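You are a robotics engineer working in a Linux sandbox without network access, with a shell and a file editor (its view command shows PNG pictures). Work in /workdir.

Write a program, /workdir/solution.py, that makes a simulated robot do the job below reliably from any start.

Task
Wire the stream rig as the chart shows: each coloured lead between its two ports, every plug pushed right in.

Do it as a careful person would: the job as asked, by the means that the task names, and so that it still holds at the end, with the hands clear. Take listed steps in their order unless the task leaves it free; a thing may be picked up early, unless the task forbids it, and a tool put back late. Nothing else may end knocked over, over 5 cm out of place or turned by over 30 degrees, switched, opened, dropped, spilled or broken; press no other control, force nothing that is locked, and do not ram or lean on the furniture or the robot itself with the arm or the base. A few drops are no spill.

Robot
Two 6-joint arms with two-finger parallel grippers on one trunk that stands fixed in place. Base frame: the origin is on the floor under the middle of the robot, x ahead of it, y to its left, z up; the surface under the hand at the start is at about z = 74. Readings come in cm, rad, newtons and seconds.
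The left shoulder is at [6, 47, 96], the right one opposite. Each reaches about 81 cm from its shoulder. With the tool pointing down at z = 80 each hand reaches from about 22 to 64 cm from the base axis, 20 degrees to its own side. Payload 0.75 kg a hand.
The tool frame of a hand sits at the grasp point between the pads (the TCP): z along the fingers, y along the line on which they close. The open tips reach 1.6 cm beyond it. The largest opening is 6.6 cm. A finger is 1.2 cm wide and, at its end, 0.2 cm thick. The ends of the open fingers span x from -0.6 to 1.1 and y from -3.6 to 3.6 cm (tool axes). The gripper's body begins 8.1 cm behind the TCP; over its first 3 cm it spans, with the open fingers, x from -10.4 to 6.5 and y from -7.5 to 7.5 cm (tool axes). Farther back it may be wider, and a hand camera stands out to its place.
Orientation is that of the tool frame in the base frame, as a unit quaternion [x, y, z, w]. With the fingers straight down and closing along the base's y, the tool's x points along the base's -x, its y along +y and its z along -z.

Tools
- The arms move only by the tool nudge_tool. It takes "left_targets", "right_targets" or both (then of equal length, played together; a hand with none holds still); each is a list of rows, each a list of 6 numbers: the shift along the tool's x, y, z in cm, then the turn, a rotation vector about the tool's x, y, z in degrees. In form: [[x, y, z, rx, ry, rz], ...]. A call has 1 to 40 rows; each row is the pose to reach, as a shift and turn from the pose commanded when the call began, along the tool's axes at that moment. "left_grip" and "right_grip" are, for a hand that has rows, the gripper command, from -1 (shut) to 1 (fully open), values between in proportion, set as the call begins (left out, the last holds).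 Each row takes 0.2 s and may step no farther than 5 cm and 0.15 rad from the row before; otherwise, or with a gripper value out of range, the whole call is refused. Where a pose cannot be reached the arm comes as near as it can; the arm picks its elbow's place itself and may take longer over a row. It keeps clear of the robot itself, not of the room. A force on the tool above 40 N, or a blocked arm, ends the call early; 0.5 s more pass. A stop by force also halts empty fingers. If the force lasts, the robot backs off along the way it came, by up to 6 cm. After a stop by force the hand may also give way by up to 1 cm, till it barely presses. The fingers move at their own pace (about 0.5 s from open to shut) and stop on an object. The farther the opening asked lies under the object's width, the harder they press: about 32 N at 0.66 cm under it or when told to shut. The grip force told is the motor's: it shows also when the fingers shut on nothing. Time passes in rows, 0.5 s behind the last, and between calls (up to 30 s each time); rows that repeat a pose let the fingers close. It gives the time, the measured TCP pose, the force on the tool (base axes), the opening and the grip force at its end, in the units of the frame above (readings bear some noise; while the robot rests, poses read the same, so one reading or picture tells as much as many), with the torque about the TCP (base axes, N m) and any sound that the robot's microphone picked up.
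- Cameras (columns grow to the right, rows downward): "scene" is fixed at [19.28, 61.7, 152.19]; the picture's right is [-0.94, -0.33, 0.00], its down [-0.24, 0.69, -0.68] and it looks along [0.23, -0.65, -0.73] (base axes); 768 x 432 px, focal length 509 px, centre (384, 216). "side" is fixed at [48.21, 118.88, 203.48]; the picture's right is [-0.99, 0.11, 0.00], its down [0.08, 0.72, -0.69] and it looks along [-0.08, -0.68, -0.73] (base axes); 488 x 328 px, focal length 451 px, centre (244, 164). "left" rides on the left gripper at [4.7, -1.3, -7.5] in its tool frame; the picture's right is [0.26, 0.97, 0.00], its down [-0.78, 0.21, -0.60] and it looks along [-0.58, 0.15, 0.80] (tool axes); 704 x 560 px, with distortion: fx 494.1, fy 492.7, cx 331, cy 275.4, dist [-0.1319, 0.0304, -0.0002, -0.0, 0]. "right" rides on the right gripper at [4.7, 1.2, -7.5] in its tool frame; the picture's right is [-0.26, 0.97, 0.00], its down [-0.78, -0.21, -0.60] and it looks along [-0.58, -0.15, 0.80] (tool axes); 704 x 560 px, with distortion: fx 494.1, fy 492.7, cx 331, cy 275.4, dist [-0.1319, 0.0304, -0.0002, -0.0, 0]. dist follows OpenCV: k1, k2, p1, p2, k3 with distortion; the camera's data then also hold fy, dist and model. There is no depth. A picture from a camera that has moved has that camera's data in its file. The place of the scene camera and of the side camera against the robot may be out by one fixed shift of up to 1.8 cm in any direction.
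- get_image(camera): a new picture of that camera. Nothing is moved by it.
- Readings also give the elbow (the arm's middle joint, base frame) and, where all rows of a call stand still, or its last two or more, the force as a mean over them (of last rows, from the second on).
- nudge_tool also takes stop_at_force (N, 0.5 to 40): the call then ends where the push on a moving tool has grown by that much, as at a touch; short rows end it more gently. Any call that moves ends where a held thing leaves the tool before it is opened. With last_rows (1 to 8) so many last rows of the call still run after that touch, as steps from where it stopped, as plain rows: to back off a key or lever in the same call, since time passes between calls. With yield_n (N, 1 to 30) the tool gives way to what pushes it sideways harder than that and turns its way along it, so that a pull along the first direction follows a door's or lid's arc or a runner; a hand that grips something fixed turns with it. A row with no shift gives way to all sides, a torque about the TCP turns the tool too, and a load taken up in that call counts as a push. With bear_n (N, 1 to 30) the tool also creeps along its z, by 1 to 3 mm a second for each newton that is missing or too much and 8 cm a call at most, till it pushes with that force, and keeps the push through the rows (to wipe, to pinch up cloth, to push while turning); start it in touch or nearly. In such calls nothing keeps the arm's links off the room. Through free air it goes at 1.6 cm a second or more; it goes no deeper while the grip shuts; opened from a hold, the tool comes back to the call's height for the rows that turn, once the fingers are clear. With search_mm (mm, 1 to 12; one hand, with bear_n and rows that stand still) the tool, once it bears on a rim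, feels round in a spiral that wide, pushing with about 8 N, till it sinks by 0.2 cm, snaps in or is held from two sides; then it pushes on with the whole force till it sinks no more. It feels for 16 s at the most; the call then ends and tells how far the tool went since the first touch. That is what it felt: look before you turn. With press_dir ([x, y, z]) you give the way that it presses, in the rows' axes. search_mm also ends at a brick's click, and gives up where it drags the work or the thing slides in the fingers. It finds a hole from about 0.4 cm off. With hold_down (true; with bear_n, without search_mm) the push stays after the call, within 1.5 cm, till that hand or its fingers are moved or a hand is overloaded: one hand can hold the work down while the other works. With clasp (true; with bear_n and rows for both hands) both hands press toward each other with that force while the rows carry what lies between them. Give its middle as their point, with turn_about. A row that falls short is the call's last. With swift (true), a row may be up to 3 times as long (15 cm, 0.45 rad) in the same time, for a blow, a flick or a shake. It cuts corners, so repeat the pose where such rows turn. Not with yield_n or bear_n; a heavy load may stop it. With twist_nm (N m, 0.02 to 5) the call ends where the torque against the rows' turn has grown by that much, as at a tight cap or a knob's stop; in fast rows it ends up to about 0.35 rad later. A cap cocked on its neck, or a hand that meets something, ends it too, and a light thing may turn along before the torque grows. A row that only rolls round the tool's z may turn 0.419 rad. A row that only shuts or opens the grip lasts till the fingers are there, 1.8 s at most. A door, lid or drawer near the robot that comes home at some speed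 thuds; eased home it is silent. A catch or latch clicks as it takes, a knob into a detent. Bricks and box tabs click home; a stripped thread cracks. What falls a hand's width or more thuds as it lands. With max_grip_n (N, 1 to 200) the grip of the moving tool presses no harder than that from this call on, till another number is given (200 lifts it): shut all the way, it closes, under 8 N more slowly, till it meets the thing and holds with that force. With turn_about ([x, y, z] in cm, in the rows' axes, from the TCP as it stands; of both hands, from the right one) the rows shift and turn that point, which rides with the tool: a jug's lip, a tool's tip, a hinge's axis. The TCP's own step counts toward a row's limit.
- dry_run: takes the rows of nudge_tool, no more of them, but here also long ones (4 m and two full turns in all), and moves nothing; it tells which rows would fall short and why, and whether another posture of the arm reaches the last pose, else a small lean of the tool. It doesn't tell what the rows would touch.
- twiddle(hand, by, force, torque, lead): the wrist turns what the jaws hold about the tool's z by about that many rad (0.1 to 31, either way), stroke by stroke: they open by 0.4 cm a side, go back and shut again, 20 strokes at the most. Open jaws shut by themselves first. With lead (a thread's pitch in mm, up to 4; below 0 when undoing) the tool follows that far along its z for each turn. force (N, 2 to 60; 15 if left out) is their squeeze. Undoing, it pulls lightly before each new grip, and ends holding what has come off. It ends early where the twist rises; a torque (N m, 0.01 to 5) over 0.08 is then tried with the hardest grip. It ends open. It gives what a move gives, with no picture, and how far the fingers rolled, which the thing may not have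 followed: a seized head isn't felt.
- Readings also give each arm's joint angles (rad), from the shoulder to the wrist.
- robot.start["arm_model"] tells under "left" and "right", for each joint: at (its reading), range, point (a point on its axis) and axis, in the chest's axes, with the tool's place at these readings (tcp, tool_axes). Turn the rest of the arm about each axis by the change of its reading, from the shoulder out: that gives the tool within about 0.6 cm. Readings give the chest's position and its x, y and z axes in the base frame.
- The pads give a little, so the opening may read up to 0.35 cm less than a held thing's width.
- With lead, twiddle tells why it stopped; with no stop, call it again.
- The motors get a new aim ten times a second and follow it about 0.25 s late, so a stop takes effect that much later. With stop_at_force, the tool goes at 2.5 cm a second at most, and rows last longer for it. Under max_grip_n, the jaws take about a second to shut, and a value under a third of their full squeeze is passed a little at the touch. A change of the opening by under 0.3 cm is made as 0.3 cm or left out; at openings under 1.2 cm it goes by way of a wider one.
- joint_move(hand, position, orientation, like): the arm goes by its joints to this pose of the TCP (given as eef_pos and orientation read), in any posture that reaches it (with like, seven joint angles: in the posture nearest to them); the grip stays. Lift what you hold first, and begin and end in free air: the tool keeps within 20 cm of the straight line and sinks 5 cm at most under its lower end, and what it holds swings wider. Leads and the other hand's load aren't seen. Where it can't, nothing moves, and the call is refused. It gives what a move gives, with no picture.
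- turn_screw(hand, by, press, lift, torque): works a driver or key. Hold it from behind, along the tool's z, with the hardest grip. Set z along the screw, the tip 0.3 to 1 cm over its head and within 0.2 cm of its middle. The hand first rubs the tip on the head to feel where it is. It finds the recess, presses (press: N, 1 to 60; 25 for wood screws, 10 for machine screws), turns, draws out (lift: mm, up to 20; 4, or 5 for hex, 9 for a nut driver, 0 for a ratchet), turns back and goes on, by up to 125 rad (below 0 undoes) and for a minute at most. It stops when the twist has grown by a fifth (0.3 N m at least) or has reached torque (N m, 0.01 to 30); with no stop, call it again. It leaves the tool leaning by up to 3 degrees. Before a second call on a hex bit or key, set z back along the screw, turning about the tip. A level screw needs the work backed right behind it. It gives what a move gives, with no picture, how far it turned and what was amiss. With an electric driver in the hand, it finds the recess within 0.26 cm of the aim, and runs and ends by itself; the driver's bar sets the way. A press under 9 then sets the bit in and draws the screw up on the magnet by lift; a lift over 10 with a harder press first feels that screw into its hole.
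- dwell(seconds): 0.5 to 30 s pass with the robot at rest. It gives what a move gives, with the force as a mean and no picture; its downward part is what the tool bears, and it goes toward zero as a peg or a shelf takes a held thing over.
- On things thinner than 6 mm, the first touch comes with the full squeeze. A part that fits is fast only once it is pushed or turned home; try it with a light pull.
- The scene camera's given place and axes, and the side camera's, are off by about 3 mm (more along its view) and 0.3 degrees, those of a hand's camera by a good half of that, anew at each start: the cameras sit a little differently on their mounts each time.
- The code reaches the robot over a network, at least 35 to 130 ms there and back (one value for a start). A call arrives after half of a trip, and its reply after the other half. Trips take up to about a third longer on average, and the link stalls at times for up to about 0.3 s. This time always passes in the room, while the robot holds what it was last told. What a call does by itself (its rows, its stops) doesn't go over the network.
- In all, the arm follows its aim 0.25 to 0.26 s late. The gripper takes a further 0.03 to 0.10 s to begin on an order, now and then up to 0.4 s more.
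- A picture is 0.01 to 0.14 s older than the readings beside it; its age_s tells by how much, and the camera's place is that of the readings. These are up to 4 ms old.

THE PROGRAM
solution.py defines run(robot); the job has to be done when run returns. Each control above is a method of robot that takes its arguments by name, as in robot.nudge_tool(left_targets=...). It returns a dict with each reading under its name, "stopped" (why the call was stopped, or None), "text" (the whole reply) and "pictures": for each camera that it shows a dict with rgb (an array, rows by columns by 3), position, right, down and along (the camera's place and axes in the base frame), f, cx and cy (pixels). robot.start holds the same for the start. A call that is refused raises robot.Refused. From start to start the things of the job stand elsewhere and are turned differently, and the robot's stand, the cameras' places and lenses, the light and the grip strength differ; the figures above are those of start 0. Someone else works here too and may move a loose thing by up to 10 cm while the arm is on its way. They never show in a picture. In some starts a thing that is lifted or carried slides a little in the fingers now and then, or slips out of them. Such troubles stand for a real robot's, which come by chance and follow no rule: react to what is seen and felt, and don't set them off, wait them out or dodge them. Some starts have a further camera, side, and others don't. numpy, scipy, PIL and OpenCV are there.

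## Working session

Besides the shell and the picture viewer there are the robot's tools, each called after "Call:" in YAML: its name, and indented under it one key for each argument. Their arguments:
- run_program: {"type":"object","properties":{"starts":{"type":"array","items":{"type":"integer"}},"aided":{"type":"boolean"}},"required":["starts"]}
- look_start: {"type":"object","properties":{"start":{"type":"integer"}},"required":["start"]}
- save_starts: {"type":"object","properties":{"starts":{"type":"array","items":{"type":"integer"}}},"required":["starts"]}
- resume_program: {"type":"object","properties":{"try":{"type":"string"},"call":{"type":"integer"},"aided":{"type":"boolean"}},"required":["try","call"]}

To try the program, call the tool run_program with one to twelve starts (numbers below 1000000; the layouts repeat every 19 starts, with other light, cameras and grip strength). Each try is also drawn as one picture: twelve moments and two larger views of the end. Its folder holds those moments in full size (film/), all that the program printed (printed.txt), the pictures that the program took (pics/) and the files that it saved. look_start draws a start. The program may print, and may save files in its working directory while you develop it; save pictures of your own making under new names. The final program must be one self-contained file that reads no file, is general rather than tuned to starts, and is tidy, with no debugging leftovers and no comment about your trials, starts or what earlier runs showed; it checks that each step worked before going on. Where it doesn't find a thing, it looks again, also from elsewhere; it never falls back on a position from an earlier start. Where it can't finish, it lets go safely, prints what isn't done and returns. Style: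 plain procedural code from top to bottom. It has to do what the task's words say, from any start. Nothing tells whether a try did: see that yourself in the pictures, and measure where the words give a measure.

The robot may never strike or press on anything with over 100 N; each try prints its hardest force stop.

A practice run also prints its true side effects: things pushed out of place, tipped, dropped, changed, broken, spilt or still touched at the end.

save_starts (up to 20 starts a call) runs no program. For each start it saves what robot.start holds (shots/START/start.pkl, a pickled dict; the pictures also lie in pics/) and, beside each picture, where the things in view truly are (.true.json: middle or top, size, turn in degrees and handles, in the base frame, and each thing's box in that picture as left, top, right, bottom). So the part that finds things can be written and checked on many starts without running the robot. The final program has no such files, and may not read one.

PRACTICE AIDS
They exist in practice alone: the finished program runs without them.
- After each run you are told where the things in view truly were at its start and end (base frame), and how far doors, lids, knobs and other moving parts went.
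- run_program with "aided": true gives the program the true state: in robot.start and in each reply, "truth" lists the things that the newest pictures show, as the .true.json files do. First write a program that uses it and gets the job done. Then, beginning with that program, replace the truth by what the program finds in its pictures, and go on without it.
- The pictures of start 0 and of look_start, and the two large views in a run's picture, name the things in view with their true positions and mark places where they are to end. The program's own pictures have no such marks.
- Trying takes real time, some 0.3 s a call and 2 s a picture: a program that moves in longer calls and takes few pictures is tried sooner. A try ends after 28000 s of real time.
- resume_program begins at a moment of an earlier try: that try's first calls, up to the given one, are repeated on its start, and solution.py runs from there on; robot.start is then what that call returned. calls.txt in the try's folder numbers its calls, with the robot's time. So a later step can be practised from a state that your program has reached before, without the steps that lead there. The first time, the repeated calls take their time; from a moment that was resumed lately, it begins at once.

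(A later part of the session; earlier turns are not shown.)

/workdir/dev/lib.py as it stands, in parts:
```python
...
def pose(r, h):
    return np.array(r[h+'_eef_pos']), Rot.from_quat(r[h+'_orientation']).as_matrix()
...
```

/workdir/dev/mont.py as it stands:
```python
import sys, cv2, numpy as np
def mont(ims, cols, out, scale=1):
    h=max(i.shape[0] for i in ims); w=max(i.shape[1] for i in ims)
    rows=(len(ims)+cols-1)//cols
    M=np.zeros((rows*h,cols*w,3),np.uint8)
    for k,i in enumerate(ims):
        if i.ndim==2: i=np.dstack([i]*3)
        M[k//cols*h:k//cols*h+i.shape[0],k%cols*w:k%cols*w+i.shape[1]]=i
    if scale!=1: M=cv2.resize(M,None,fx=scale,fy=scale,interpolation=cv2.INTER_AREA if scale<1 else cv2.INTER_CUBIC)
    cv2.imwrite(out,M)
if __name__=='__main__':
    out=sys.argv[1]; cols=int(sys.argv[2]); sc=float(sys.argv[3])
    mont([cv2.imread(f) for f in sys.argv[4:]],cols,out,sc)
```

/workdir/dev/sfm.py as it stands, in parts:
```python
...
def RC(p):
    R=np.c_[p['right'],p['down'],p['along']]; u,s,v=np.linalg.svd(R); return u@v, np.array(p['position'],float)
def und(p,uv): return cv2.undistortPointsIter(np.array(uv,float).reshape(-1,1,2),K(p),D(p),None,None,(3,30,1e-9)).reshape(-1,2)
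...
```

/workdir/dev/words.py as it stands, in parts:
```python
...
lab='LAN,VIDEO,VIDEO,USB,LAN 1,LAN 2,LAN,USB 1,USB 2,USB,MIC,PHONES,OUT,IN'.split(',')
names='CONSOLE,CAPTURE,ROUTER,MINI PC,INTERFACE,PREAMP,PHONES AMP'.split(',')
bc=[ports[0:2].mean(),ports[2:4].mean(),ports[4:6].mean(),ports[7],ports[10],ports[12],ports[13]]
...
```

View /workdir/view/a.png

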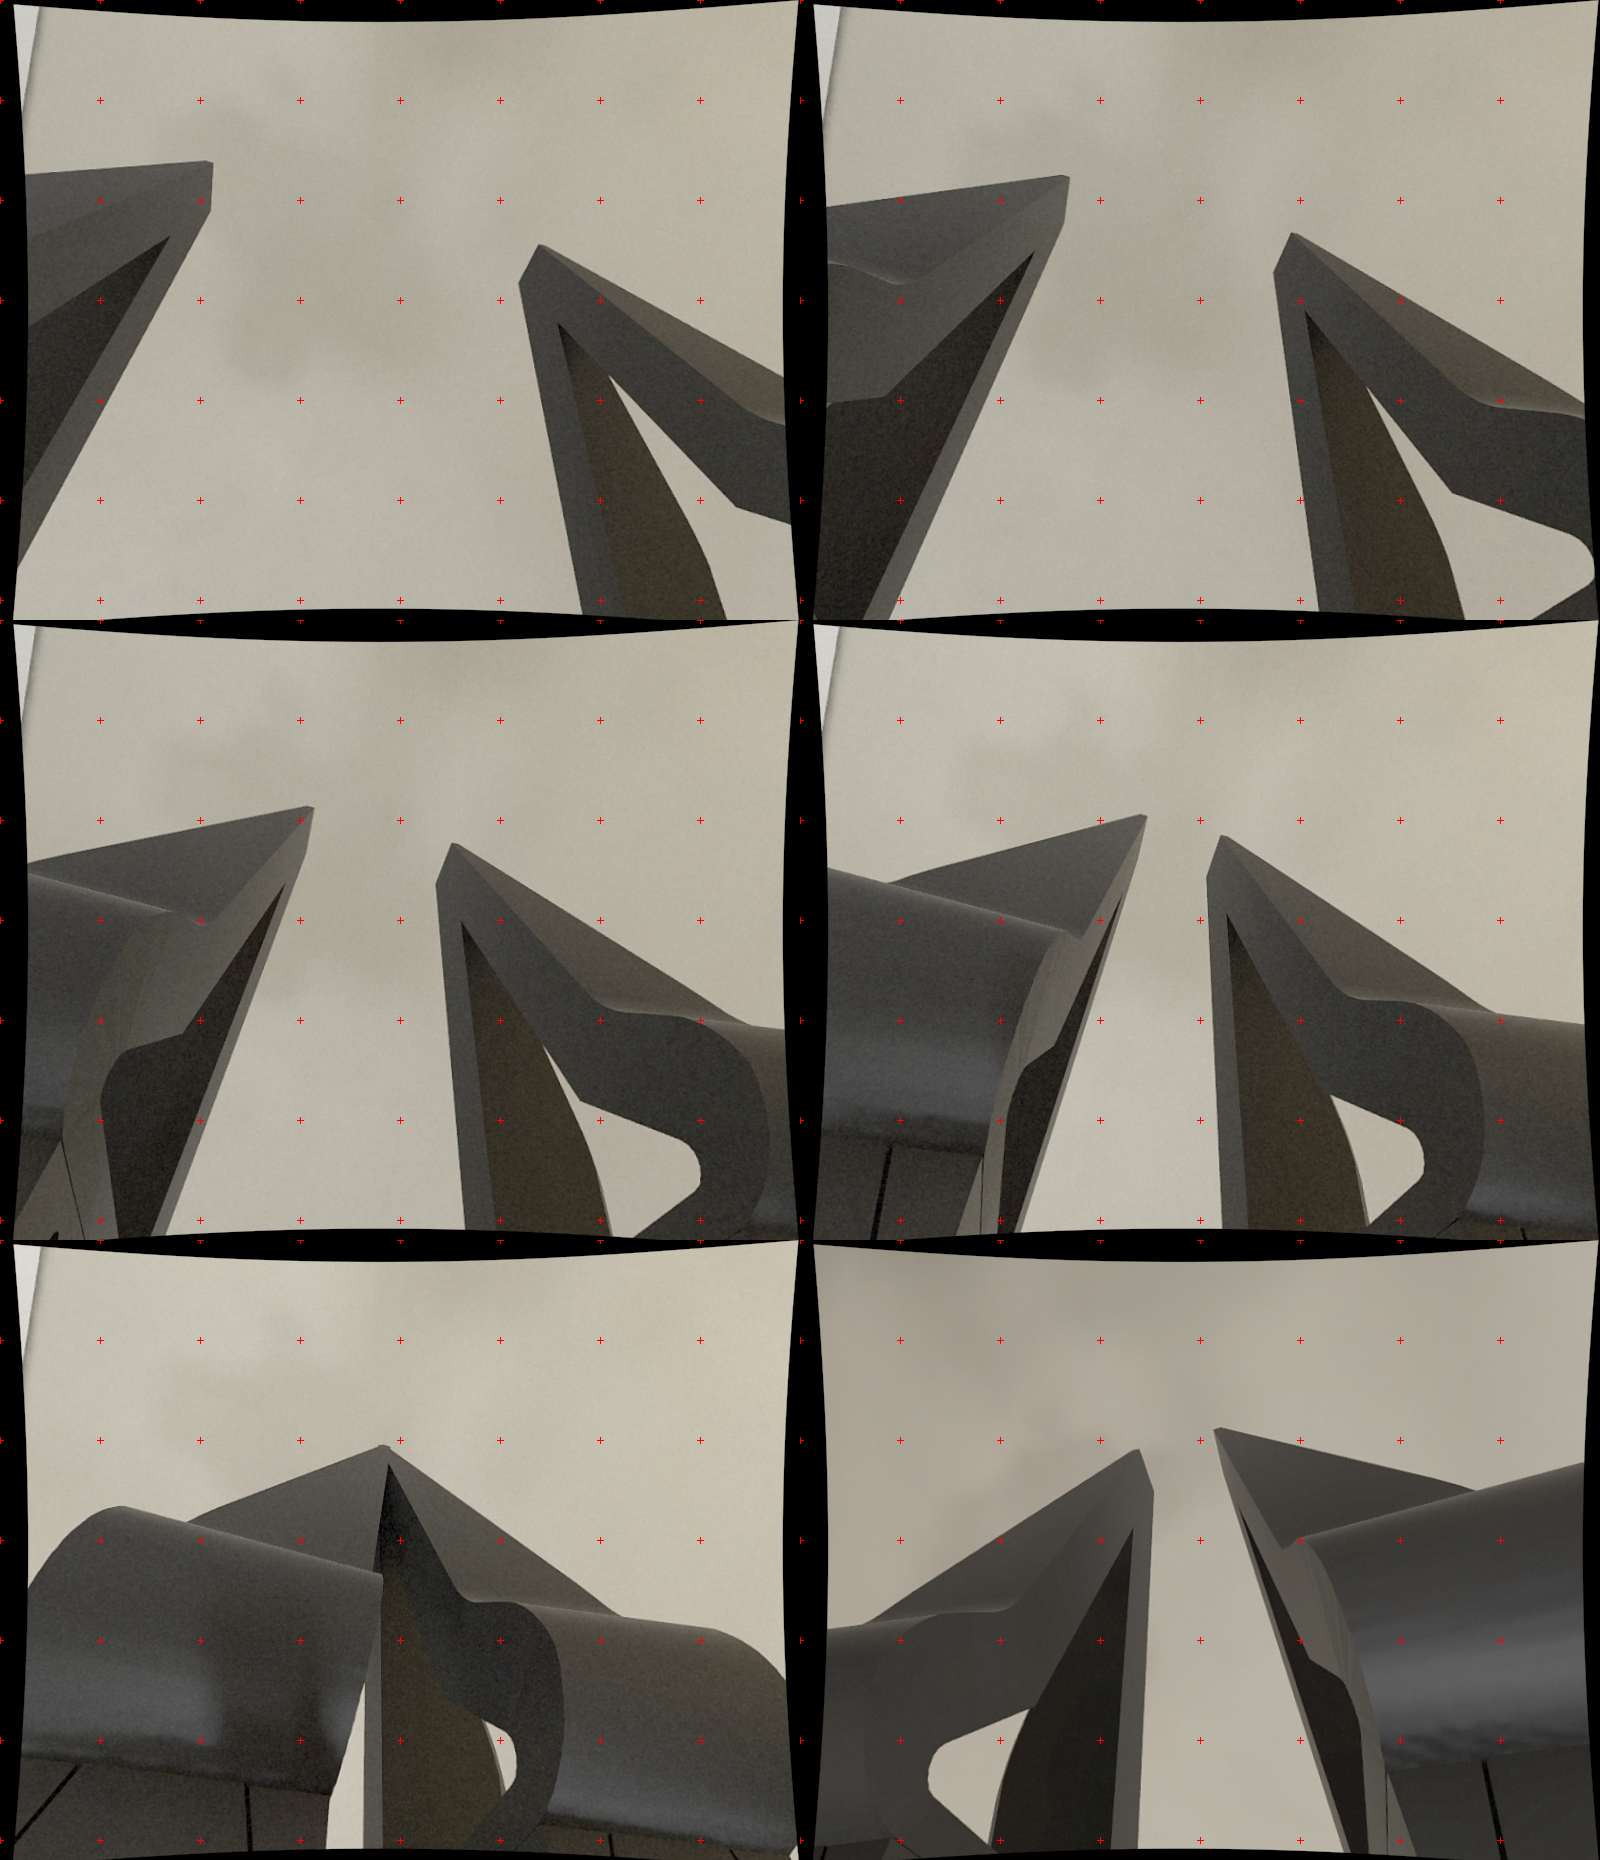

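```bash
cd /workdir; cat > dev/fing.py <<'E'
import pickle,sys,cv2,numpy as np
sys.path.insert(0,'/workdir/dev')
from sfm import RC
from lib import *
from scipy.optimize import least_squares
np.set_printoptions(precision=3,suppress=True,linewidth=160)
for h in('left','right'):
    A=[]
    for s in range(19):
        st=pickle.load(open(f'shots/{s}/start.pkl','rb')); R,C=RC(st['pictures'][h]); p,T=pose(st,h)
        A.append(np.r_[T.T@(C-p),(T.T@R).T.ravel()])
    A=np.array(A); print(h,A.mean(0),A.std(0))
    globals()['M'+h]=A.mean(0)
    print(Rot.from_matrix(A.mean(0)[3:].reshape(3,3).T).as_rotvec(degrees=True),Rot.from_matrix(A.mean(0)[3:].reshape(3,3).T).as_euler('ZYX',degrees=True))
L=pickle.load(open('runs/004_start16/log.pkl','rb'))
B=[]
for e in L:
    p=e['pic']; K=np.array([[p['f'],0,p['cx']],[0,p['fy'],p['cy']],[0,0,1]]); K2=np.array([[494,0,380],[0,494,310],[0,0,1.]])
    m=cv2.initUndistortRectifyMap(K,p['dist'],None,K2,(800,620),cv2.CV_32FC1)
    im=cv2.remap(p['rgb'],*m,cv2.INTER_LINEAR).astype(float).mean(2); ok=cv2.erode((im>0).astype(np.uint8),np.ones((9,9)))
    bg=(cv2.GaussianBlur(im,(0,0),.8)>0.68*np.median(im[60:120,300:500])).astype(np.uint8)
    n,lab=cv2.connectedComponents(bg); bg=(lab==lab[80,400]).astype(np.uint8)
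    edge=(bg>0)&(cv2.erode(bg,np.ones((3,3)))==0)&(ok>0); edge[:150]=0
    v,u=np.nonzero(edge); w=e['r'][e['cam']+'_width']
    if w>1: B.append((e['cam'],w,np.c_[u,v][::3].astype(float)))
def outline(x,h,w,side,dm):
    M=globals()['M'+h]; C=M[:3]+dm[:3]; R=M[3:].reshape(3,3).T
    P=x.reshape(-1,3).copy(); P[:,1]=side*(P[:,1]+w/2); q=(P-C)@R
    return q[:,:2]/q[:,2:]*494+[380,310]
def segd(U,a,b):
    t=np.clip((U-a)@(b-a)/((b-a)@(b-a)),0,1); d=U-a-t[:,None]*(b-a); return np.hypot(*d.T)
# base inner, tip -x, tip +x, tip outer, outer base | knuckle line
x0=np.array([[-2,0,-6],[-.6,0,1.6],[.6,0,1.6],[.6,.2,1.6],[1.9,2,-5],[2,0,-5],[2,3,-5]],float)
def res(z):
    x=z[:21]; r=[]
    for h,w,U in B:
        dm=z[21:24] if h=='left' else z[24:]
        d=[]
        for s in(1,-1):
            Q=outline(x,h,w,s,dm); d+=[segd(U,Q[i],Q[i+1]) for i in(0,1,2,3,5)]
        r.append(np.min(d,0))
    X=x.reshape(-1,3)
    return np.r_[np.concatenate(r),z[21:]*20,(X[0,2]+6)*10,(X[4,2]+5)*10,X[5,1]*10,(X[6,1]-3)*10,(X[5,::2]-X[6,::2])*100,(x-x0.ravel())*.1]
z=np.r_[x0.ravel(),np.zeros(6)]
for fs in(30,5,1): z=least_squares(res,z,loss='cauchy',f_scale=fs,max_nfev=40).x; print(np.percentile(abs(res(z)),[50,90,98]))
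print(z[:21].reshape(-1,3),z[21:])
E
python3 dev/fing.py
```

```text
left [ 4.708 -1.242 -7.568  0.257  0.966 -0.    -0.776  0.206 -0.597 -0.577  0.153  0.803] [0.025 0.029 0.011 0.001 0.    0.001 0.001 0.001 0.001 0.001 0.001 0.001]
[-31.163 -23.949  72.39 ] [ 75.115   0.01  -36.625]
right [ 4.714  1.269 -7.459 -0.256  0.967  0.    -0.776 -0.205 -0.597 -0.577 -0.153  0.803] [0.049 0.038 0.018 0.001 0.    0.001 0.    0.001 0.001 0.001 0.001 0.   ]
[-25.666 -33.361 100.802] [104.838  -0.005 -36.62 ]
[0.445 1.493 5.033]
[0.364 0.841 2.494]
[0.357 0.822 2.258]
[[-2.939  0.73  -6.   ]
 [-0.264 -0.019  1.518]
 [ 0.757 -0.013  1.508]
 [ 0.709  0.174  1.633]
 [ 2.042  3.001 -5.   ]
 [ 2.07   0.    -5.   ]
 [ 2.07   3.    -5.   ]] [ 0.018  0.092  0.027 -0.135 -0.16  -0.027]
```

```bash
cd /workdir; cat > dev/core.py <<'E'
import cv2
import numpy as np
from PIL import Image, ImageDraw, ImageFont
from scipy.spatial.transform import Rotation

PORT_Z, TOP_Z, DEPTH, WALL_X = 3.6, 6.6, 10.6, 11.0
PITCH, BOX_GAP, RIG_WIDTH = 4.4, 1.0, 75.4
BOXES = [("CONSOLE", 8.05, 9.4, (170, 170, 160), ("LAN", "VIDEO")),
         ("CAPTURE", 8.04, 9.4, (76, 78, 80), ("VIDEO", "USB")),
         ("ROUTER", 8.09, 9.4, (40, 62, 88), ("LAN 1", "LAN 2")),
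         ("MINI PC", 9.01, 13.8, (42, 42, 42), ("LAN", "USB 1", "USB 2")),
         ("INTERFACE", 11.66, 13.8, (52, 78, 64), ("USB", "MIC", "PHONES")),
         ("PREAMP", 5.85, 6.8, (165, 148, 105), ("OUT",)),
         ("PHONES AMP", 5.78, 6.8, (78, 48, 34), ("IN",))]
LABEL_WIDTH = {"LAN": 2.84, "USB": 2.84, "MIC": 2.48, "OUT": 2.81, "IN": 1.4}
LETTERS = {"A": (1.05, -.024, 1.0), "B": (1.05, -.009, .895), "C": (1.05, -.009, .954), "D": (1.05, .002, .886),
           "E": (.969, .004, .815), "F": (.888, .03, .773), "H": (1.05, -.03, .872), "I": (.404, -.015, .211),
           "L": (.888, .008, .746), "M": (1.211, -.016, 1.018), "N": (1.05, -.017, .872), "O": (1.131, -.026, 1.018),
           "P": (.969, .004, .846), "R": (1.05, .01, .898), "S": (.969, -.029, .893), "T": (.888, -.005, .869),
           "U": (1.05, -.019, .879), "V": (.969, -.009, .91), "1": (.808, -.114, .474), "2": (.808, -.046, .711),
           " ": (.404, 0, 0)}
HOLES = {"LAN": (1.29, 0.91), "VIDEO": (1.52, 0.56), "USB": (1.33, 0.56), "JACK": (0.73, 0.73)}
TEXELS = 40
LENS = np.array([[494.0, 0, 380], [0, 494, 310], [0, 0, 1]])
SIZE = (800, 620)
PIXEL_RAYS = np.dstack([*np.meshgrid((np.arange(SIZE[0]) - 380) / 494, (np.arange(SIZE[1]) - 310) / 494),
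                        np.ones(SIZE[::-1])]).astype(np.float32)
FINGER = np.array([[-2.94, .73, -6], [-.26, 0, 1.52], [.76, 0, 1.52], [.71, .19, 1.63], [2.04, 3, -5], [-2.94, 5, -6]])
KNUCKLE = np.array([[2.07, 0, -5], [2.07, 6, -5], [-2.94, 6, -6], [-2.94, .73, -6]])


def turn(vector):
    return Rotation.from_rotvec(vector).as_matrix()


def frame(rotation=np.eye(3), position=(0, 0, 0)):
    pose = np.eye(4)
    pose[:3, :3], pose[:3, 3] = rotation, position
    return pose


def apply(pose, points):
    return np.asarray(points) @ pose[:3, :3].T + pose[:3, 3]


def inverse(pose):
    return frame(pose[:3, :3].T, -pose[:3, :3].T @ pose[:3, 3])


def shifted(pose, step):
    return frame(turn(step[3:]) @ pose[:3, :3], pose[:3, 3] + step[:3])


def step_between(start, goal):
    return np.r_[goal[:3, 3] - start[:3, 3], Rotation.from_matrix(goal[:3, :3] @ start[:3, :3].T).as_rotvec()]


def project(camera, points):
    local = (np.asarray(points) - camera[:3, 3]) @ camera[:3, :3]
    return local[..., :2] / np.maximum(local[..., 2:], 0.05) * LENS[0, 0] + LENS[:2, 2]


MOUNT = {"left": frame(Rotation.from_euler("ZYX", [75.12, 0, -36.62], degrees=True).as_matrix(), [4.71, -1.25, -7.57]),
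         "right": frame(Rotation.from_euler("ZYX", [104.85, 0, -36.62], degrees=True).as_matrix(), [4.71, 1.26, -7.46])}


def stamp(sheet, shape, y, height, width, tall, colour):
    """Paints a 0..1 shape, stretched to width x tall cm, on a sheet about the point (y, height)."""
    scale = np.array([width / shape.shape[1], tall / shape.shape[0]]) * TEXELS
    centre = np.array([40 - y, height]) * TEXELS
    corner = np.floor(centre - scale * shape.shape[::-1] / 2).astype(int) - 2
    size = np.ceil(scale * shape.shape[::-1]).astype(int) + 5
    soft = cv2.GaussianBlur(np.pad(shape, 20), (0, 0), 0.4 / scale[0], sigmaY=0.4 / scale[1])
    offset = centre - corner - scale * (np.array(soft.shape[::-1]) - 1) / 2
    alpha = cv2.warpAffine(soft, np.c_[np.diag(scale), offset], tuple(size))[..., None]
    area = sheet[corner[1]:corner[1] + size[1], corner[0]:corner[0] + size[0]]
    area += alpha * (np.float32(colour) - area)


def write(sheet, word, y, height, width, colour):
    cap = width / sum(LETTERS[letter][0] for letter in word)
    edge, middles = y + width / 2, []
    for letter in word:
        advance, offset, ink = LETTERS[letter]
        if ink:
            canvas = Image.new("L", (300, 300))
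            ImageDraw.Draw(canvas).text((20, 20), letter, fill=255, font=ImageFont.load_default(200), stroke_width=6)
            middles.append(edge - (advance / 2 + offset) * cap)
            stamp(sheet, np.float32(canvas.crop(canvas.getbbox())) / 255, middles[-1], height, ink * cap, 1.03 * cap, colour)
        edge -= advance * cap
    return middles


def draw_rig():
    front = np.full((12 * TEXELS, 80 * TEXELS, 3), 28, np.float32)
    top = front.copy()
    slab = np.ones((200, 800), np.float32)
    disc = cv2.circle(np.zeros((201, 201), np.float32), (100, 100), 100, 1, -1)
    ports, marks, edge = [], [], RIG_WIDTH / 2
    stamp(front, slab, 0, 0.8, 79.0, 1.0, (50, 32, 22))
    for name, name_width, width, colour, labels in BOXES:
        y = edge - width / 2
        edge -= width + BOX_GAP
        ink = (25, 25, 22) if sum(colour) > 400 else (175, 175, 165)
        stamp(front, slab, y, 4.4, width, 6.2, colour)
        stamp(top, slab, y, 0.2 + DEPTH / 2, width, DEPTH + 0.2, colour)
        top[:, :, :] = top
        for k in range(5):
            stamp(top, slab, y, 0.3 + 7.01 + 0.648 * k, 0.73 * width, 0.24, (22, 22, 20))
        marks += [(8.3, y + side * 0.365 * width, TOP_Z, 1.0, 1.8) for side in (-1, 1)]
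        marks += [(4.54, m, TOP_Z, 0.9, 1.0) for m in mirrored(top, name, y, 4.54, name_width, ink)]
        for k, label in enumerate(labels):
            at = y - (k - (len(labels) - 1) / 2) * PITCH
            kind = label.split()[0] if label.split()[0] in HOLES else "JACK"
            ports.append({"name": f"{name} {label}", "kind": kind, "y": at})
            (wide, tall), shape = HOLES[kind], disc if kind == "JACK" else slab
            stamp(front, shape, at, 0.3 + PORT_Z, wide + 0.14, tall + 0.14, (125, 125, 120))
            stamp(front, shape, at, 0.3 + PORT_Z, wide, tall, (28, 28, 28))
            marks.append((0, at, PORT_Z, wide / 2 + 0.25, tall / 2 + 0.25))
            size = LABEL_WIDTH.get(label, 3.69)
            marks += [(0, m, PORT_Z + 2.067, 0.6, 0.68) for m in mirrored(front, label, at, PORT_Z + 2.067, size, ink)]
            marks += [(1.155, m, TOP_Z, 0.6, 0.7) for m in mirrored(top, label, at, 1.155, size, ink)]
    return front, top, ports, np.array(marks)


def mirrored(sheet, word, y, height, width, colour):
    return write(sheet[::-1], word, y, (len(sheet) - 1) / TEXELS - 0.3 - height, width, colour)


FRONT, TOP, PORTS, MARKS = draw_rig()


def plane_points(camera, axis, level, rays=PIXEL_RAYS):
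    """Where the pixels' rays meet the plane on which a coordinate has the given level."""
    rays = rays @ np.float32(camera[:3, :3].T)
    reach = np.float32(level - camera[axis, 3]) / (rays[..., axis] + np.float32(1e-9))
    return np.float32(camera[:3, 3]) + rays * np.where(reach > 0, np.minimum(reach, 1e3), 1e3)[..., None]


def render_rig(camera, rays=PIXEL_RAYS, blur=1.0):
    picture, seen = np.zeros(rays.shape, np.float32), np.zeros(rays.shape[:2], bool)
    distance = np.hypot(camera[0, 3], camera[2, 3] - TOP_Z) * 1.15
    for sheet, axis, level, span in ((TOP, 2, TOP_Z, DEPTH), (FRONT, 0, 0, TOP_Z)):
        facing = (camera[axis, 3] - level) * (1 if axis else -1) / distance
        if facing < 0.05:
            continue
        points = plane_points(camera, axis, level, rays)
        along, across = points[..., 2 - axis], points[..., 1]
        inside = (along > 0) & (along < span) & (abs(across) < RIG_WIDTH / 2)
        sigma = 0.7 * blur * TEXELS * distance / LENS[0, 0]
        soft = cv2.GaussianBlur(sheet, (0, 0), sigma, sigmaY=sigma / max(facing, 0.25))
        picture[inside] = cv2.remap(soft, (40 - across) * TEXELS, (along + 0.3) * TEXELS, cv2.INTER_LINEAR)[inside]
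        seen |= inside
    return picture, seen


def finger_mask(hand, opening, margin):
    mask = np.zeros(SIZE[::-1], np.uint8)
    for side in (-1, 1):
        for part in (FINGER, KNUCKLE):
            outline = project(MOUNT[hand], (part + [0, opening / 2, 0]) * [1, side, 1])
            cv2.fillPoly(mask, [cv2.convexHull(np.int32(np.round(outline)))], 1)
    return cv2.dilate(mask, cv2.getStructuringElement(cv2.MORPH_ELLIPSE, (2 * margin + 1,) * 2)) > 0


def develop(picture, hand, opening):
    lens = np.array([[picture["f"], 0, picture["cx"]], [0, picture["fy"], picture["cy"]], [0, 0, 1]])
    maps = cv2.initUndistortRectifyMap(lens, np.array(picture["dist"], float), None, LENS, SIZE, cv2.CV_32FC1)
    rgb = cv2.remap(np.float32(picture["rgb"]), *maps, cv2.INTER_CUBIC)
    inside = cv2.remap(np.ones(picture["rgb"].shape[:2], np.uint8), *maps, cv2.INTER_NEAREST)
    inside = cv2.erode(inside, np.ones((5, 5), np.uint8)) > 0
    axes = Rotation.from_matrix(np.c_[picture["right"], picture["down"], picture["along"]]).as_matrix()
    return {"rgb": rgb, "grey": cv2.GaussianBlur(rgb.mean(2), (0, 0), 0.7), "hand": hand, "opening": opening,
            "free": inside & ~finger_mask(hand, opening, 9), "read": frame(axes, picture["position"])}


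def match_marks(view, camera, reach):
    drawn, seen = render_rig(camera)
    drawn, usable = drawn.mean(2), seen & view["free"]
    points, pixels = [], []
    for x, y, z, wide, tall in MARKS:
        up = np.array([1, 0, 0] if x else [0, 0, 1])
        corners = project(camera, [np.array([x, y + a * wide, z]) + b * tall * up for a, b in ((-1, -1), (1, -1), (1, 1), (-1, 1))])
        low, high = np.int32(corners.min(0)), np.int32(corners.max(0)) + 2
        if (low < reach).any() or (high + reach > SIZE).any() or cv2.contourArea(np.float32(corners)) < 90:
            continue
        window = np.s_[low[1]:high[1], low[0]:high[0]]
        shape = cv2.fillPoly(np.zeros(usable[window].shape, np.uint8), [np.int32(np.round(corners - low))], 1)
        mask = shape * usable[window]
        if mask.sum() < 0.7 * shape.sum() or drawn[window][mask > 0].std() < 3:
            continue
        scores = cv2.matchTemplate(view["grey"][low[1] - reach:high[1] + reach, low[0] - reach:high[0] + reach],
                                   drawn[window], cv2.TM_CCOEFF_NORMED, mask=mask)
        scores = np.nan_to_num(scores, nan=0, posinf=0, neginf=0)
        row, column = np.unravel_index(scores.argmax(), scores.shape)
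        if scores[row, column] < 0.72 or not (0 < row < 2 * reach and 0 < column < 2 * reach):
            continue
        fine = [(a - c) / (2 * (a - 2 * b + c) - 1e-9) for a, b, c in
                (scores[row, column - 1:column + 2], scores[row - 1:row + 2, column])]
        points.append((x, y, z))
        pixels.append(project(camera, (x, y, z)) + [column - reach, row - reach] + fine)
    return np.reshape(points, (-1, 3)), np.reshape(pixels, (-1, 2))


def fit_camera(guess, spread, camera, points, pixels, tolerances):
    stiffness = np.linalg.inv(spread)
    for tolerance in tolerances:
        now = project(camera, points)
        slopes = np.stack([(project(shifted(camera, 1e-4 * e), points) - now).ravel() / 1e-4 for e in np.eye(6)], 1)
        misses = np.linalg.norm(pixels - now, axis=1)
        weights = np.repeat(1 / (1 + (misses / tolerance) ** 2) ** 2, 2) / 0.6 ** 2
        evidence = slopes.T @ (slopes * weights[:, None])
        pull = slopes.T @ (weights * (pixels - now).ravel()) - stiffness @ step_between(guess, camera)
        camera = shifted(camera, np.linalg.solve(evidence + stiffness, pull))
    return camera, evidence, np.linalg.norm(pixels - project(camera, points), axis=1)


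def rough_camera(view, guess, reach):
    """Turns the camera so that the drawn rig, seen coarsely, lies on the pictured one."""
    small = cv2.resize(view["rgb"], None, fx=0.2, fy=0.2, interpolation=cv2.INTER_AREA)
    free = cv2.resize(np.float32(view["free"]), None, fx=0.2, fy=0.2, interpolation=cv2.INTER_AREA) > 0.99
    pad = reach // 5
    rays = np.dstack([*np.meshgrid((np.arange(-pad, 160 + pad) * 5 + 2 - 380) / 494, (np.arange(-pad, 124 + pad) * 5 + 2 - 310) / 494)])
    rays = np.float32(np.dstack([rays, np.ones(rays.shape[:2])]))

    def features(rgb):
        log = np.log(np.maximum(rgb, 0) + 12)
        return [log.mean(2), 3 * (log[..., 0] - log[..., 2]), 5 * (log[..., 1] - log.mean(2))]

    def slide(a, b):
        return cv2.matchTemplate(np.float32(a), np.float32(b), cv2.TM_CCORR)
    drawn, seen = render_rig(guess, rays, 4)
    count = slide(seen, free) + 1e-3
    cross = first = second = 0
    for a, b in zip(features(drawn), features(small)):
        a, b = (a - a[seen].mean()) * seen, (b - b[free].mean()) * free
        sum_a, sum_b = slide(a, free), slide(seen, b)
        cross += slide(a, b) - sum_a * sum_b / count
        first += slide(a * a, free) - sum_a ** 2 / count
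        second += slide(seen, b * b) - sum_b ** 2 / count
    scores = cross / np.sqrt(np.maximum(first * second, 1)) * np.minimum(count / (0.5 * count.max()), 1)
    row, column = np.unravel_index(scores.argmax(), scores.shape)
    shift = np.array([column - pad, row - pad]) * 5.0
    middle = np.mean(np.nonzero(seen[row:row + 124, column:column + 160] & free), 1)[::-1] * 5
    ray = np.r_[(middle + shift - LENS[:2, 2]) / 494, 1]
    points = plane_points(guess, 0, 1.0, np.float32(ray[None]))
    depth = np.linalg.norm(points[0] - guess[:3, 3]) / np.linalg.norm(ray)
    return shifted(guess, np.r_[guess[:3, :3] @ np.r_[shift / 494 * depth, 0], 0, 0, 0]), scores.max()


def locate(view, guess, spread, camera=None, reaches=(14, 5)):
    camera = guess if camera is None else camera
    for reach in reaches:
        points, pixels = match_marks(view, camera, reach)
        if len(points) < 2:
            return camera, np.zeros((6, 6)), np.zeros(0)
        camera, evidence, misses = fit_camera(guess, spread, camera, points, pixels, np.geomspace(2 * reach, max(1.5, reach / 4), 8))
    return camera, evidence, misses
E
cat > dev/t_loc.py <<'E'
import sys,pickle,time; sys.path.insert(0,'/workdir/dev')
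from core import *
from mont import mont
np.set_printoptions(precision=2,suppress=True,linewidth=160)
cv2.imwrite('view/b.png',np.vstack([TOP[::-1],FRONT[::-1]])[:,:1800,::-1])
def overlay(v,cam):
    d,s=render_rig(cam); im=v['rgb'].copy(); im[s,1]=d[s].mean(1); im[~v['free']]*=0.5
    return np.clip(im*1.3,0,255).astype(np.uint8)[:,:,::-1]
ims=[]
for s in range(19):
    st=pickle.load(open(f'shots/{s}/start.pkl','rb'))
    for h in('left','right'):
        t=time.time()
        v=develop(st['pictures'][h],h,6.6)
        best=None
        for yaw in(-.1,0,.1):
            g=inverse(frame(turn([0,0,yaw]),[54,1,74]))@v['read']
            c,sc=rough_camera(v,g,220)
            if best is None or sc>best[1]: best=(c,sc)
        c,sc=best
        cam,ev,ms=locate(v,c,np.diag([3,3,3,.1,.1,.1])**2,reaches=(20,10,4))
        rig=v['read']@inverse(cam)
        print(s,h,'%.2f'%sc,len(ms),(ms<1.5).sum(),'%.2f'%(np.median(ms) if len(ms) else 9),rig[:3,3],Rotation.from_matrix(rig[:3,:3]).as_rotvec(degrees=True),'%.1fs'%(time.time()-t))
        ims.append(overlay(v,cam))
mont(ims[:6],2,'view/a.png')
E
python3 dev/t_loc.py
```

```text
0 left 0.90 89 89 0.14 [53.93  2.27 74.75] [-0.24 -0.77  1.35] 1.1s
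0 right 0.89 71 71 0.16 [54.04  3.25 74.83] [ 2.37 -0.71 -0.17] 0.9s
1 left 0.59 55 55 0.13 [47.39 -8.37 74.16] [-0.78  2.19 -0.88] 0.9s
1 right 0.83 57 57 0.17 [47.9  -7.73 74.52] [1.04 1.15 0.09] 0.9s
2 left 0.81 77 77 0.15 [55.53 -6.7  74.45] [ 3.17 -3.45  0.1 ] 0.9s
2 right 0.79 67 67 0.15 [52.44 -9.22 73.49] [-1.14  2.13  0.18] 0.9s
3 left 0.65 65 65 0.14 [47.56 -2.13 74.27] [-0.41  2.99  2.14] 1.0s
3 right 0.78 47 47 0.17 [47.75 -3.22 74.33] [ 1.68  3.13 -1.69] 0.8s
4 left 0.87 95 95 0.14 [54.67 -0.61 75.86] [ 1.03 -3.71 -5.47] 1.1s
4 right 0.83 72 72 0.17 [52.66  0.58 73.12] [-1.57  1.85  0.34] 1.0s
5 left 0.80 66 66 0.14 [55.17  4.32 73.74] [0.51 0.94 5.37] 0.9s
5 right 0.91 71 71 0.17 [55.87  3.19 75.91] [ 1.66 -3.8  -2.26] 0.9s
6 left 0.82 56 56 0.12 [48.82  9.49 73.65] [3.1  0.52 0.62] 0.9s
6 right 0.74 67 67 0.18 [49.68  7.24 74.94] [-0.65 -2.58  0.82] 0.9s
7 left 0.83 91 91 0.14 [52.92 -4.32 74.32] [-0.2   0.44 -2.31] 1.0s
7 right 0.75 70 70 0.13 [51.15 -1.67 74.3 ] [ 3.23  3.4  -1.49] 1.0s
8 left 0.72 63 63 0.14 [50.73 -1.4  74.05] [ 3.91 -3.38 -0.19] 0.9s
8 right 0.87 60 60 0.16 [48.18 -2.75 74.2 ] [-0.87 -0.65  2.9 ] 0.9s
9 left 0.73 74 74 0.14 [48.75 -7.2  74.21] [ 1.37 -0.13 -0.75] 1.0s
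9 right 0.81 55 55 0.16 [47.86 -8.43 74.17] [ 0.78  2.43 -2.48] 0.9s
10 left 0.79 87 87 0.13 [51.93 -5.88 74.73] [-1.92  1.03 -3.74] 1.0s
10 right 0.82 43 43 0.18 [53.62 -0.95 75.88] [ 2.98 -1.9   2.11] 0.8s
11 left 0.81 80 80 0.15 [54.96 -2.21 74.95] [ 2.11 -2.19 -0.09] 1.0s
11 right 0.84 71 71 0.16 [51.68 -3.06 73.  ] [-0.11  2.84  1.32] 0.9s
12 left 0.91 72 72 0.16 [53.71  3.51 73.91] [0.85 1.32 1.98] 0.8s
12 right 0.94 66 65 0.18 [52.65  2.36 73.81] [ 0.97  2.32 -0.19] 0.8s
13 left 0.66 58 58 0.16 [48.48 -8.28 74.68] [ 0.24 -0.76 -1.73] 0.8s
13 right 0.92 60 60 0.15 [48.75 -9.37 73.38] [-1.29  1.16 -1.39] 0.8s
14 left 0.87 86 86 0.13 [51.81  0.61 74.06] [-3.04  2.25  1.72] 1.0s
14 right 0.84 69 69 0.14 [51.91  2.41 73.52] [1.08 3.25 0.26] 0.9s
15 left 0.73 70 70 0.14 [48.39 -7.08 73.62] [0.66 0.76 0.8 ] 0.9s
15 right 0.88 69 69 0.16 [48.62 -7.03 75.01] [ 1.7   0.73 -0.97] 1.0s
16 left 0.92 59 59 0.16 [54.71  3.07 74.34] [ 1.55 -0.91  1.5 ] 0.8s
16 right 0.87 86 86 0.14 [53.99  4.91 75.69] [ 1.47 -2.44  2.35] 1.1s
17 left 0.88 96 96 0.13 [52.85  1.93 73.86] [ 0.9   0.73 -1.59] 1.2s
17 right 0.92 90 90 0.14 [54.63  0.97 74.23] [-1.47 -0.89  0.24] 1.1s
18 left 0.92 83 83 0.13 [52.87  1.79 74.07] [ 1.87  0.28 -4.12] 1.1s
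18 right 0.88 67 67 0.18 [52.36  1.35 73.53] [ 1.57  3.48 -2.9 ] 1.0s[ WARN:0@0.392] global loadsave.cpp:1063 imwrite_ Unsupported depth image for selected encoder is fallbacked to CV_8U.
```

View /workdir/view/a.png

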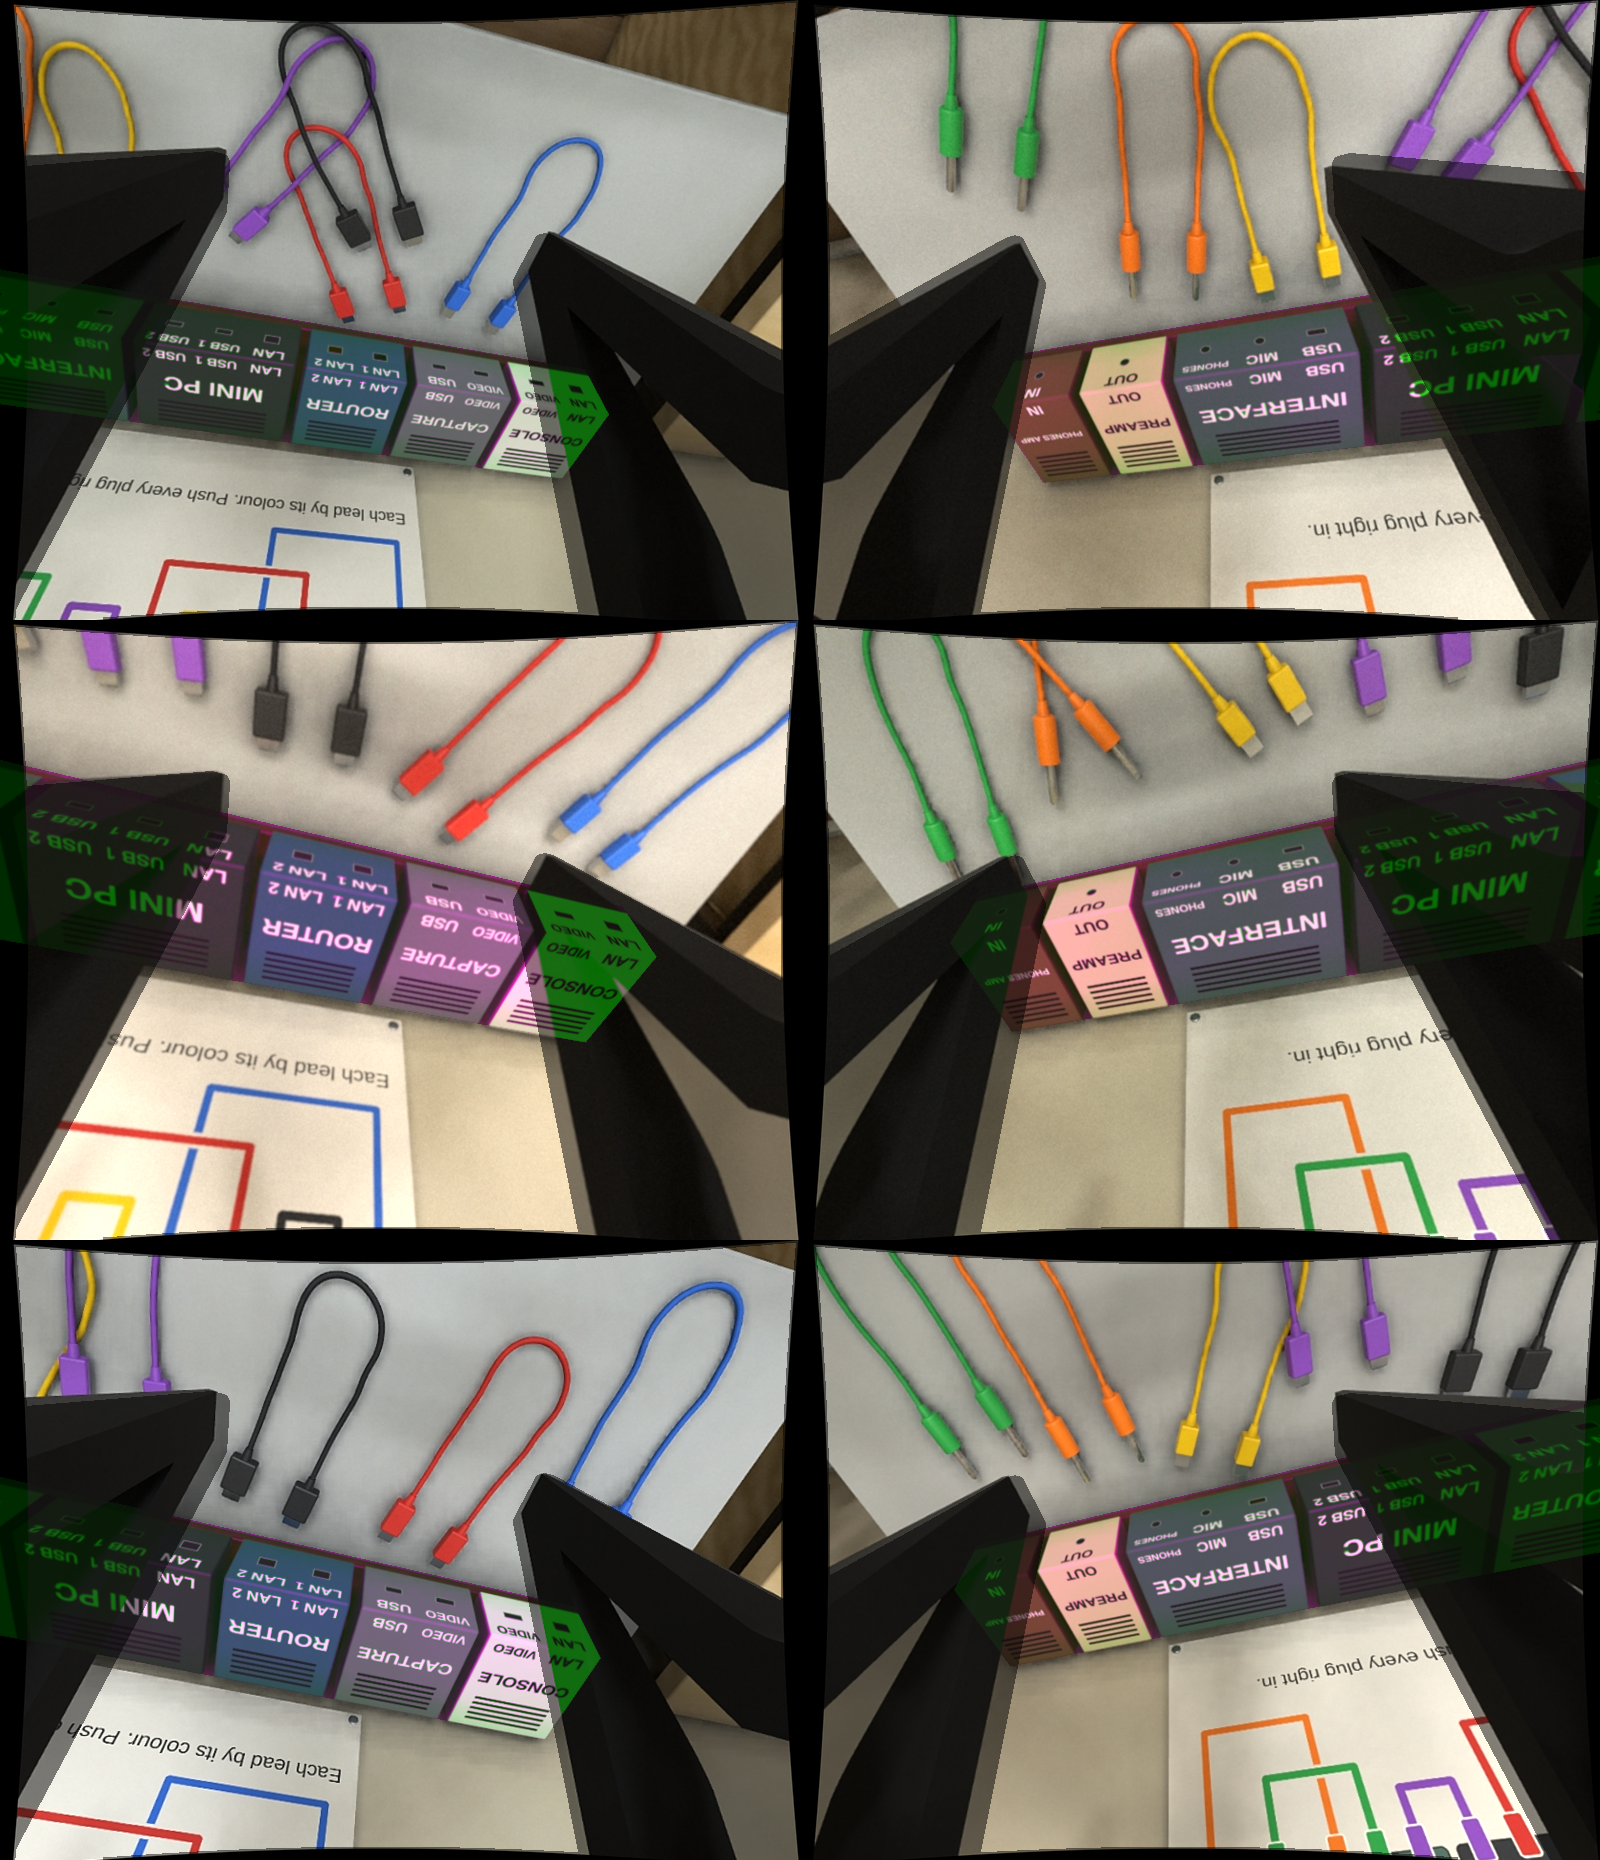

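```bash
cd /workdir; cat >> dev/core.py <<'E'


JOINTS = [0, 1, 3, 4, 5, 6]
DOWN = np.diag([-1.0, 1.0, -1.0])


def attitude(tilt, yaw=0.0):
    """The hand's orientation: fingers down, then swung forward by tilt and turned about the vertical by yaw."""
    return turn([0, 0, yaw]) @ turn([0, -tilt, 0]) @ DOWN


def load_arm(start, hand):
    model, chest = start["arm_model"][hand], frame(np.transpose(start["chest axes"]), start["chest position"])
    axes = np.array(model["axis"])[JOINTS] @ chest[:3, :3].T
    return {"at": np.array(model["at"])[JOINTS], "range": np.array(model["range"])[JOINTS],
            "points": apply(chest, np.array(model["point"])[JOINTS]), "axes": axes / np.linalg.norm(axes, axis=1)[:, None],
            "tool": chest @ frame(Rotation.from_matrix(np.transpose(model["tool_axes"])).as_matrix(), model["tcp"])}


def forward(arm, angles):
    """The tool's pose at these joint angles, the joints' places, and the tool's motion for a turn of each joint."""
    pose, points, axes = np.eye(4), [], []
    for point, axis, rotation in zip(arm["points"], arm["axes"], turn(arm["axes"] * (angles - arm["at"])[:, None])):
        points.append(apply(pose, point))
        axes.append(pose[:3, :3] @ axis)
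        pose = pose @ frame(rotation, point - rotation @ point)
    pose = pose @ arm["tool"]
    return pose, np.array(points), np.vstack([np.cross(axes, pose[:3, 3] - np.array(points)).T, np.transpose(axes)])
E
cat > dev/t_ik.py <<'E'
import sys,pickle,time; sys.path.insert(0,'/workdir/dev')
from core import *
np.set_printoptions(precision=2,suppress=True,linewidth=200)
st=pickle.load(open('shots/0/start.pkl','rb'))
for h in('left','right'):
    arm=load_arm(st,h); p,pts,J=forward(arm,np.zeros(6)); print(h,p,pts,J[3:].T,sep='\n')
for s in (3,7):
    st=pickle.load(open(f'shots/{s}/start.pkl','rb')); arm=load_arm(st,'left'); p,pts,J=forward(arm,np.zeros(6)); print(p[:3,3],pts.ravel())
L=pickle.load(open('runs/003_start0/log.pkl','rb')); st=pickle.load(open('shots/0/start.pkl','rb'))
for e in L[1:18]:
    h=e['cam']; arm=load_arm(st,h); q=np.array(e['r'][h+'_joint angles'])[JOINTS]
    d=step_between(frame(Rotation.from_quat(e['r'][h+'_orientation']).as_matrix(),e['r'][h+'_eef_pos']),forward(arm,q)[0])
    print(e['tag'],e['r'][h+'_eef_pos'],q,d[:3],np.degrees(d[3:]))
E
python3 dev/t_ik.py
```

```text
left
[[  1.     0.    -0.    11.93]
 [ -0.     1.     0.    47.01]
 [  0.    -0.     1.   175.98]
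 [  0.     0.     0.     1.  ]]
[[  5.97  47.    91.21]
 [  5.97  47.    96.01]
 [ 11.93  47.   126.01]
 [ 11.94  47.   146.01]
 [ 11.93  47.   156.01]
 [ 11.93  47.   166.49]]
[[ 0.  0. -1.]
 [ 0.  1.  0.]
 [ 0.  1. -0.]
 [-0. -0. -1.]
 [ 0.  1. -0.]
 [-0. -0. -1.]]
right
[[  1.    -0.    -0.    11.91]
 [  0.     1.    -0.   -47.01]
 [  0.     0.     1.   175.99]
 [  0.     0.     0.     1.  ]]
[[  5.97 -47.    91.2 ]
 [  5.97 -47.    96.01]
 [ 11.92 -47.   126.01]
 [ 11.92 -46.99 146.02]
 [ 11.92 -47.   156.02]
 [ 11.92 -47.   166.49]]
[[ 0.  0.  1.]
 [-0.  1.  0.]
 [-0.  1.  0.]
 [-0.  0.  1.]
 [-0.  1.  0.]
 [-0. -0.  1.]]
[ 11.96  47.01 175.97] [  6.01  47.01  91.19   6.01  47.01  95.99  11.97  47.01 125.99  11.97  47.01 145.98  11.96  47.01 155.99  11.97  47.01 166.47]
[ 11.92  46.99 175.99] [  5.98  46.99  91.2    5.98  46.99  96.01  11.93  46.99 126.01  11.94  46.99 146.02  11.93  46.99 156.02  11.94  46.99 166.5 ]
top [42.41, 38.09, 90.03] [0.24 0.18 1.89 0.01 1.08 0.06] [-0.02 -0.02 -0.01] [ 0.04 -0.01 -0.07]
top [43.3, 29.91, 89.91] [ 0.43  0.28  1.75 -0.01  1.11  0.25] [-0.01 -0.05 -0.03] [ 0.06 -0.07 -0.08]
top [43.06, 22.17, 90.05] [ 0.59  0.38  1.58 -0.01  1.17  0.42] [0.   0.04 0.05] [-0.04 -0.19 -0.03]
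top [42.97, 14.28, 89.91] [0.72 0.55 1.31 0.   1.28 0.55] [ 0.01  0.01 -0.03] [ 0.06 -0.14  0.06]
top [43.01, 5.77, 90.12] [0.84 0.8  0.86 0.   1.49 0.66] [-0.04 -0.03 -0.03] [ 0.01 -0.13 -0.11]
top [42.98, 1.19, 89.85] [0.89 1.11 0.26 0.   1.77 0.71] [-0.03 -0.03 -0.01] [ 0.02 -0.03  0.06]
top [43.05, 1.11, 90.03] [0.89 1.12 0.23 0.   1.78 0.72] [-0.03 -0.02  0.07] [-0.03  0.05 -0.05]
front [44.43, -5.93, 86.84] [ 1.03  1.23  0.17 -0.29  1.46  0.85] [-0.06  0.02 -0.  ] [ 0.05  0.05 -0.05]
front [44.82, -1.39, 81.59] [ 1.04  0.9   1.07 -0.6   0.89  1.18] [-0.07 -0.03 -0.07] [ 0.03  0.07 -0.02]
front [44.85, 5.63, 84.31] [ 0.96  0.64  1.5  -0.72  0.67  1.28] [-0.05 -0.03  0.03] [ 0.03  0.04 -0.03]
front [45.19, 13.9, 84.1] [ 0.84  0.47  1.81 -0.82  0.49  1.33] [-0.03  0.02  0.09] [-0.02 -0.08  0.06]
front [45.08, 21.96, 84.16] [ 0.69  0.34  2.05 -0.97  0.35  1.37] [0.01 0.06 0.02] [ 0.04 -0.01  0.07]
front [45.0, 30.21, 84.22] [ 0.49  0.23  2.23 -1.04  0.2   1.3 ] [-0.06 -0.04 -0.01] [-0.1   0.06  0.02]
front [45.03, 37.69, 84.07] [ 0.26  0.17  2.34 -1.21  0.04  1.29] [-0.1   0.02 -0.04] [0.02 0.2  0.14]
chart [37.78, 30.14, 97.5] [ 0.68 -0.3   2.38 -0.81  0.49  1.11] [0.   0.01 0.08] [-0.03  0.02  0.06]
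chart [37.98, 14.28, 98.74] [ 1.04  0.07  1.94 -0.9   0.77  1.42] [-0.05 -0.05 -0.  ] [ 0.08 -0.05 -0.14]
chart [38.15, -2.22, 97.97] [ 1.2   0.56  1.23 -0.79  1.04  1.33] [-0.06 -0.03 -0.02] [-0.03 -0.   -0.04]
```

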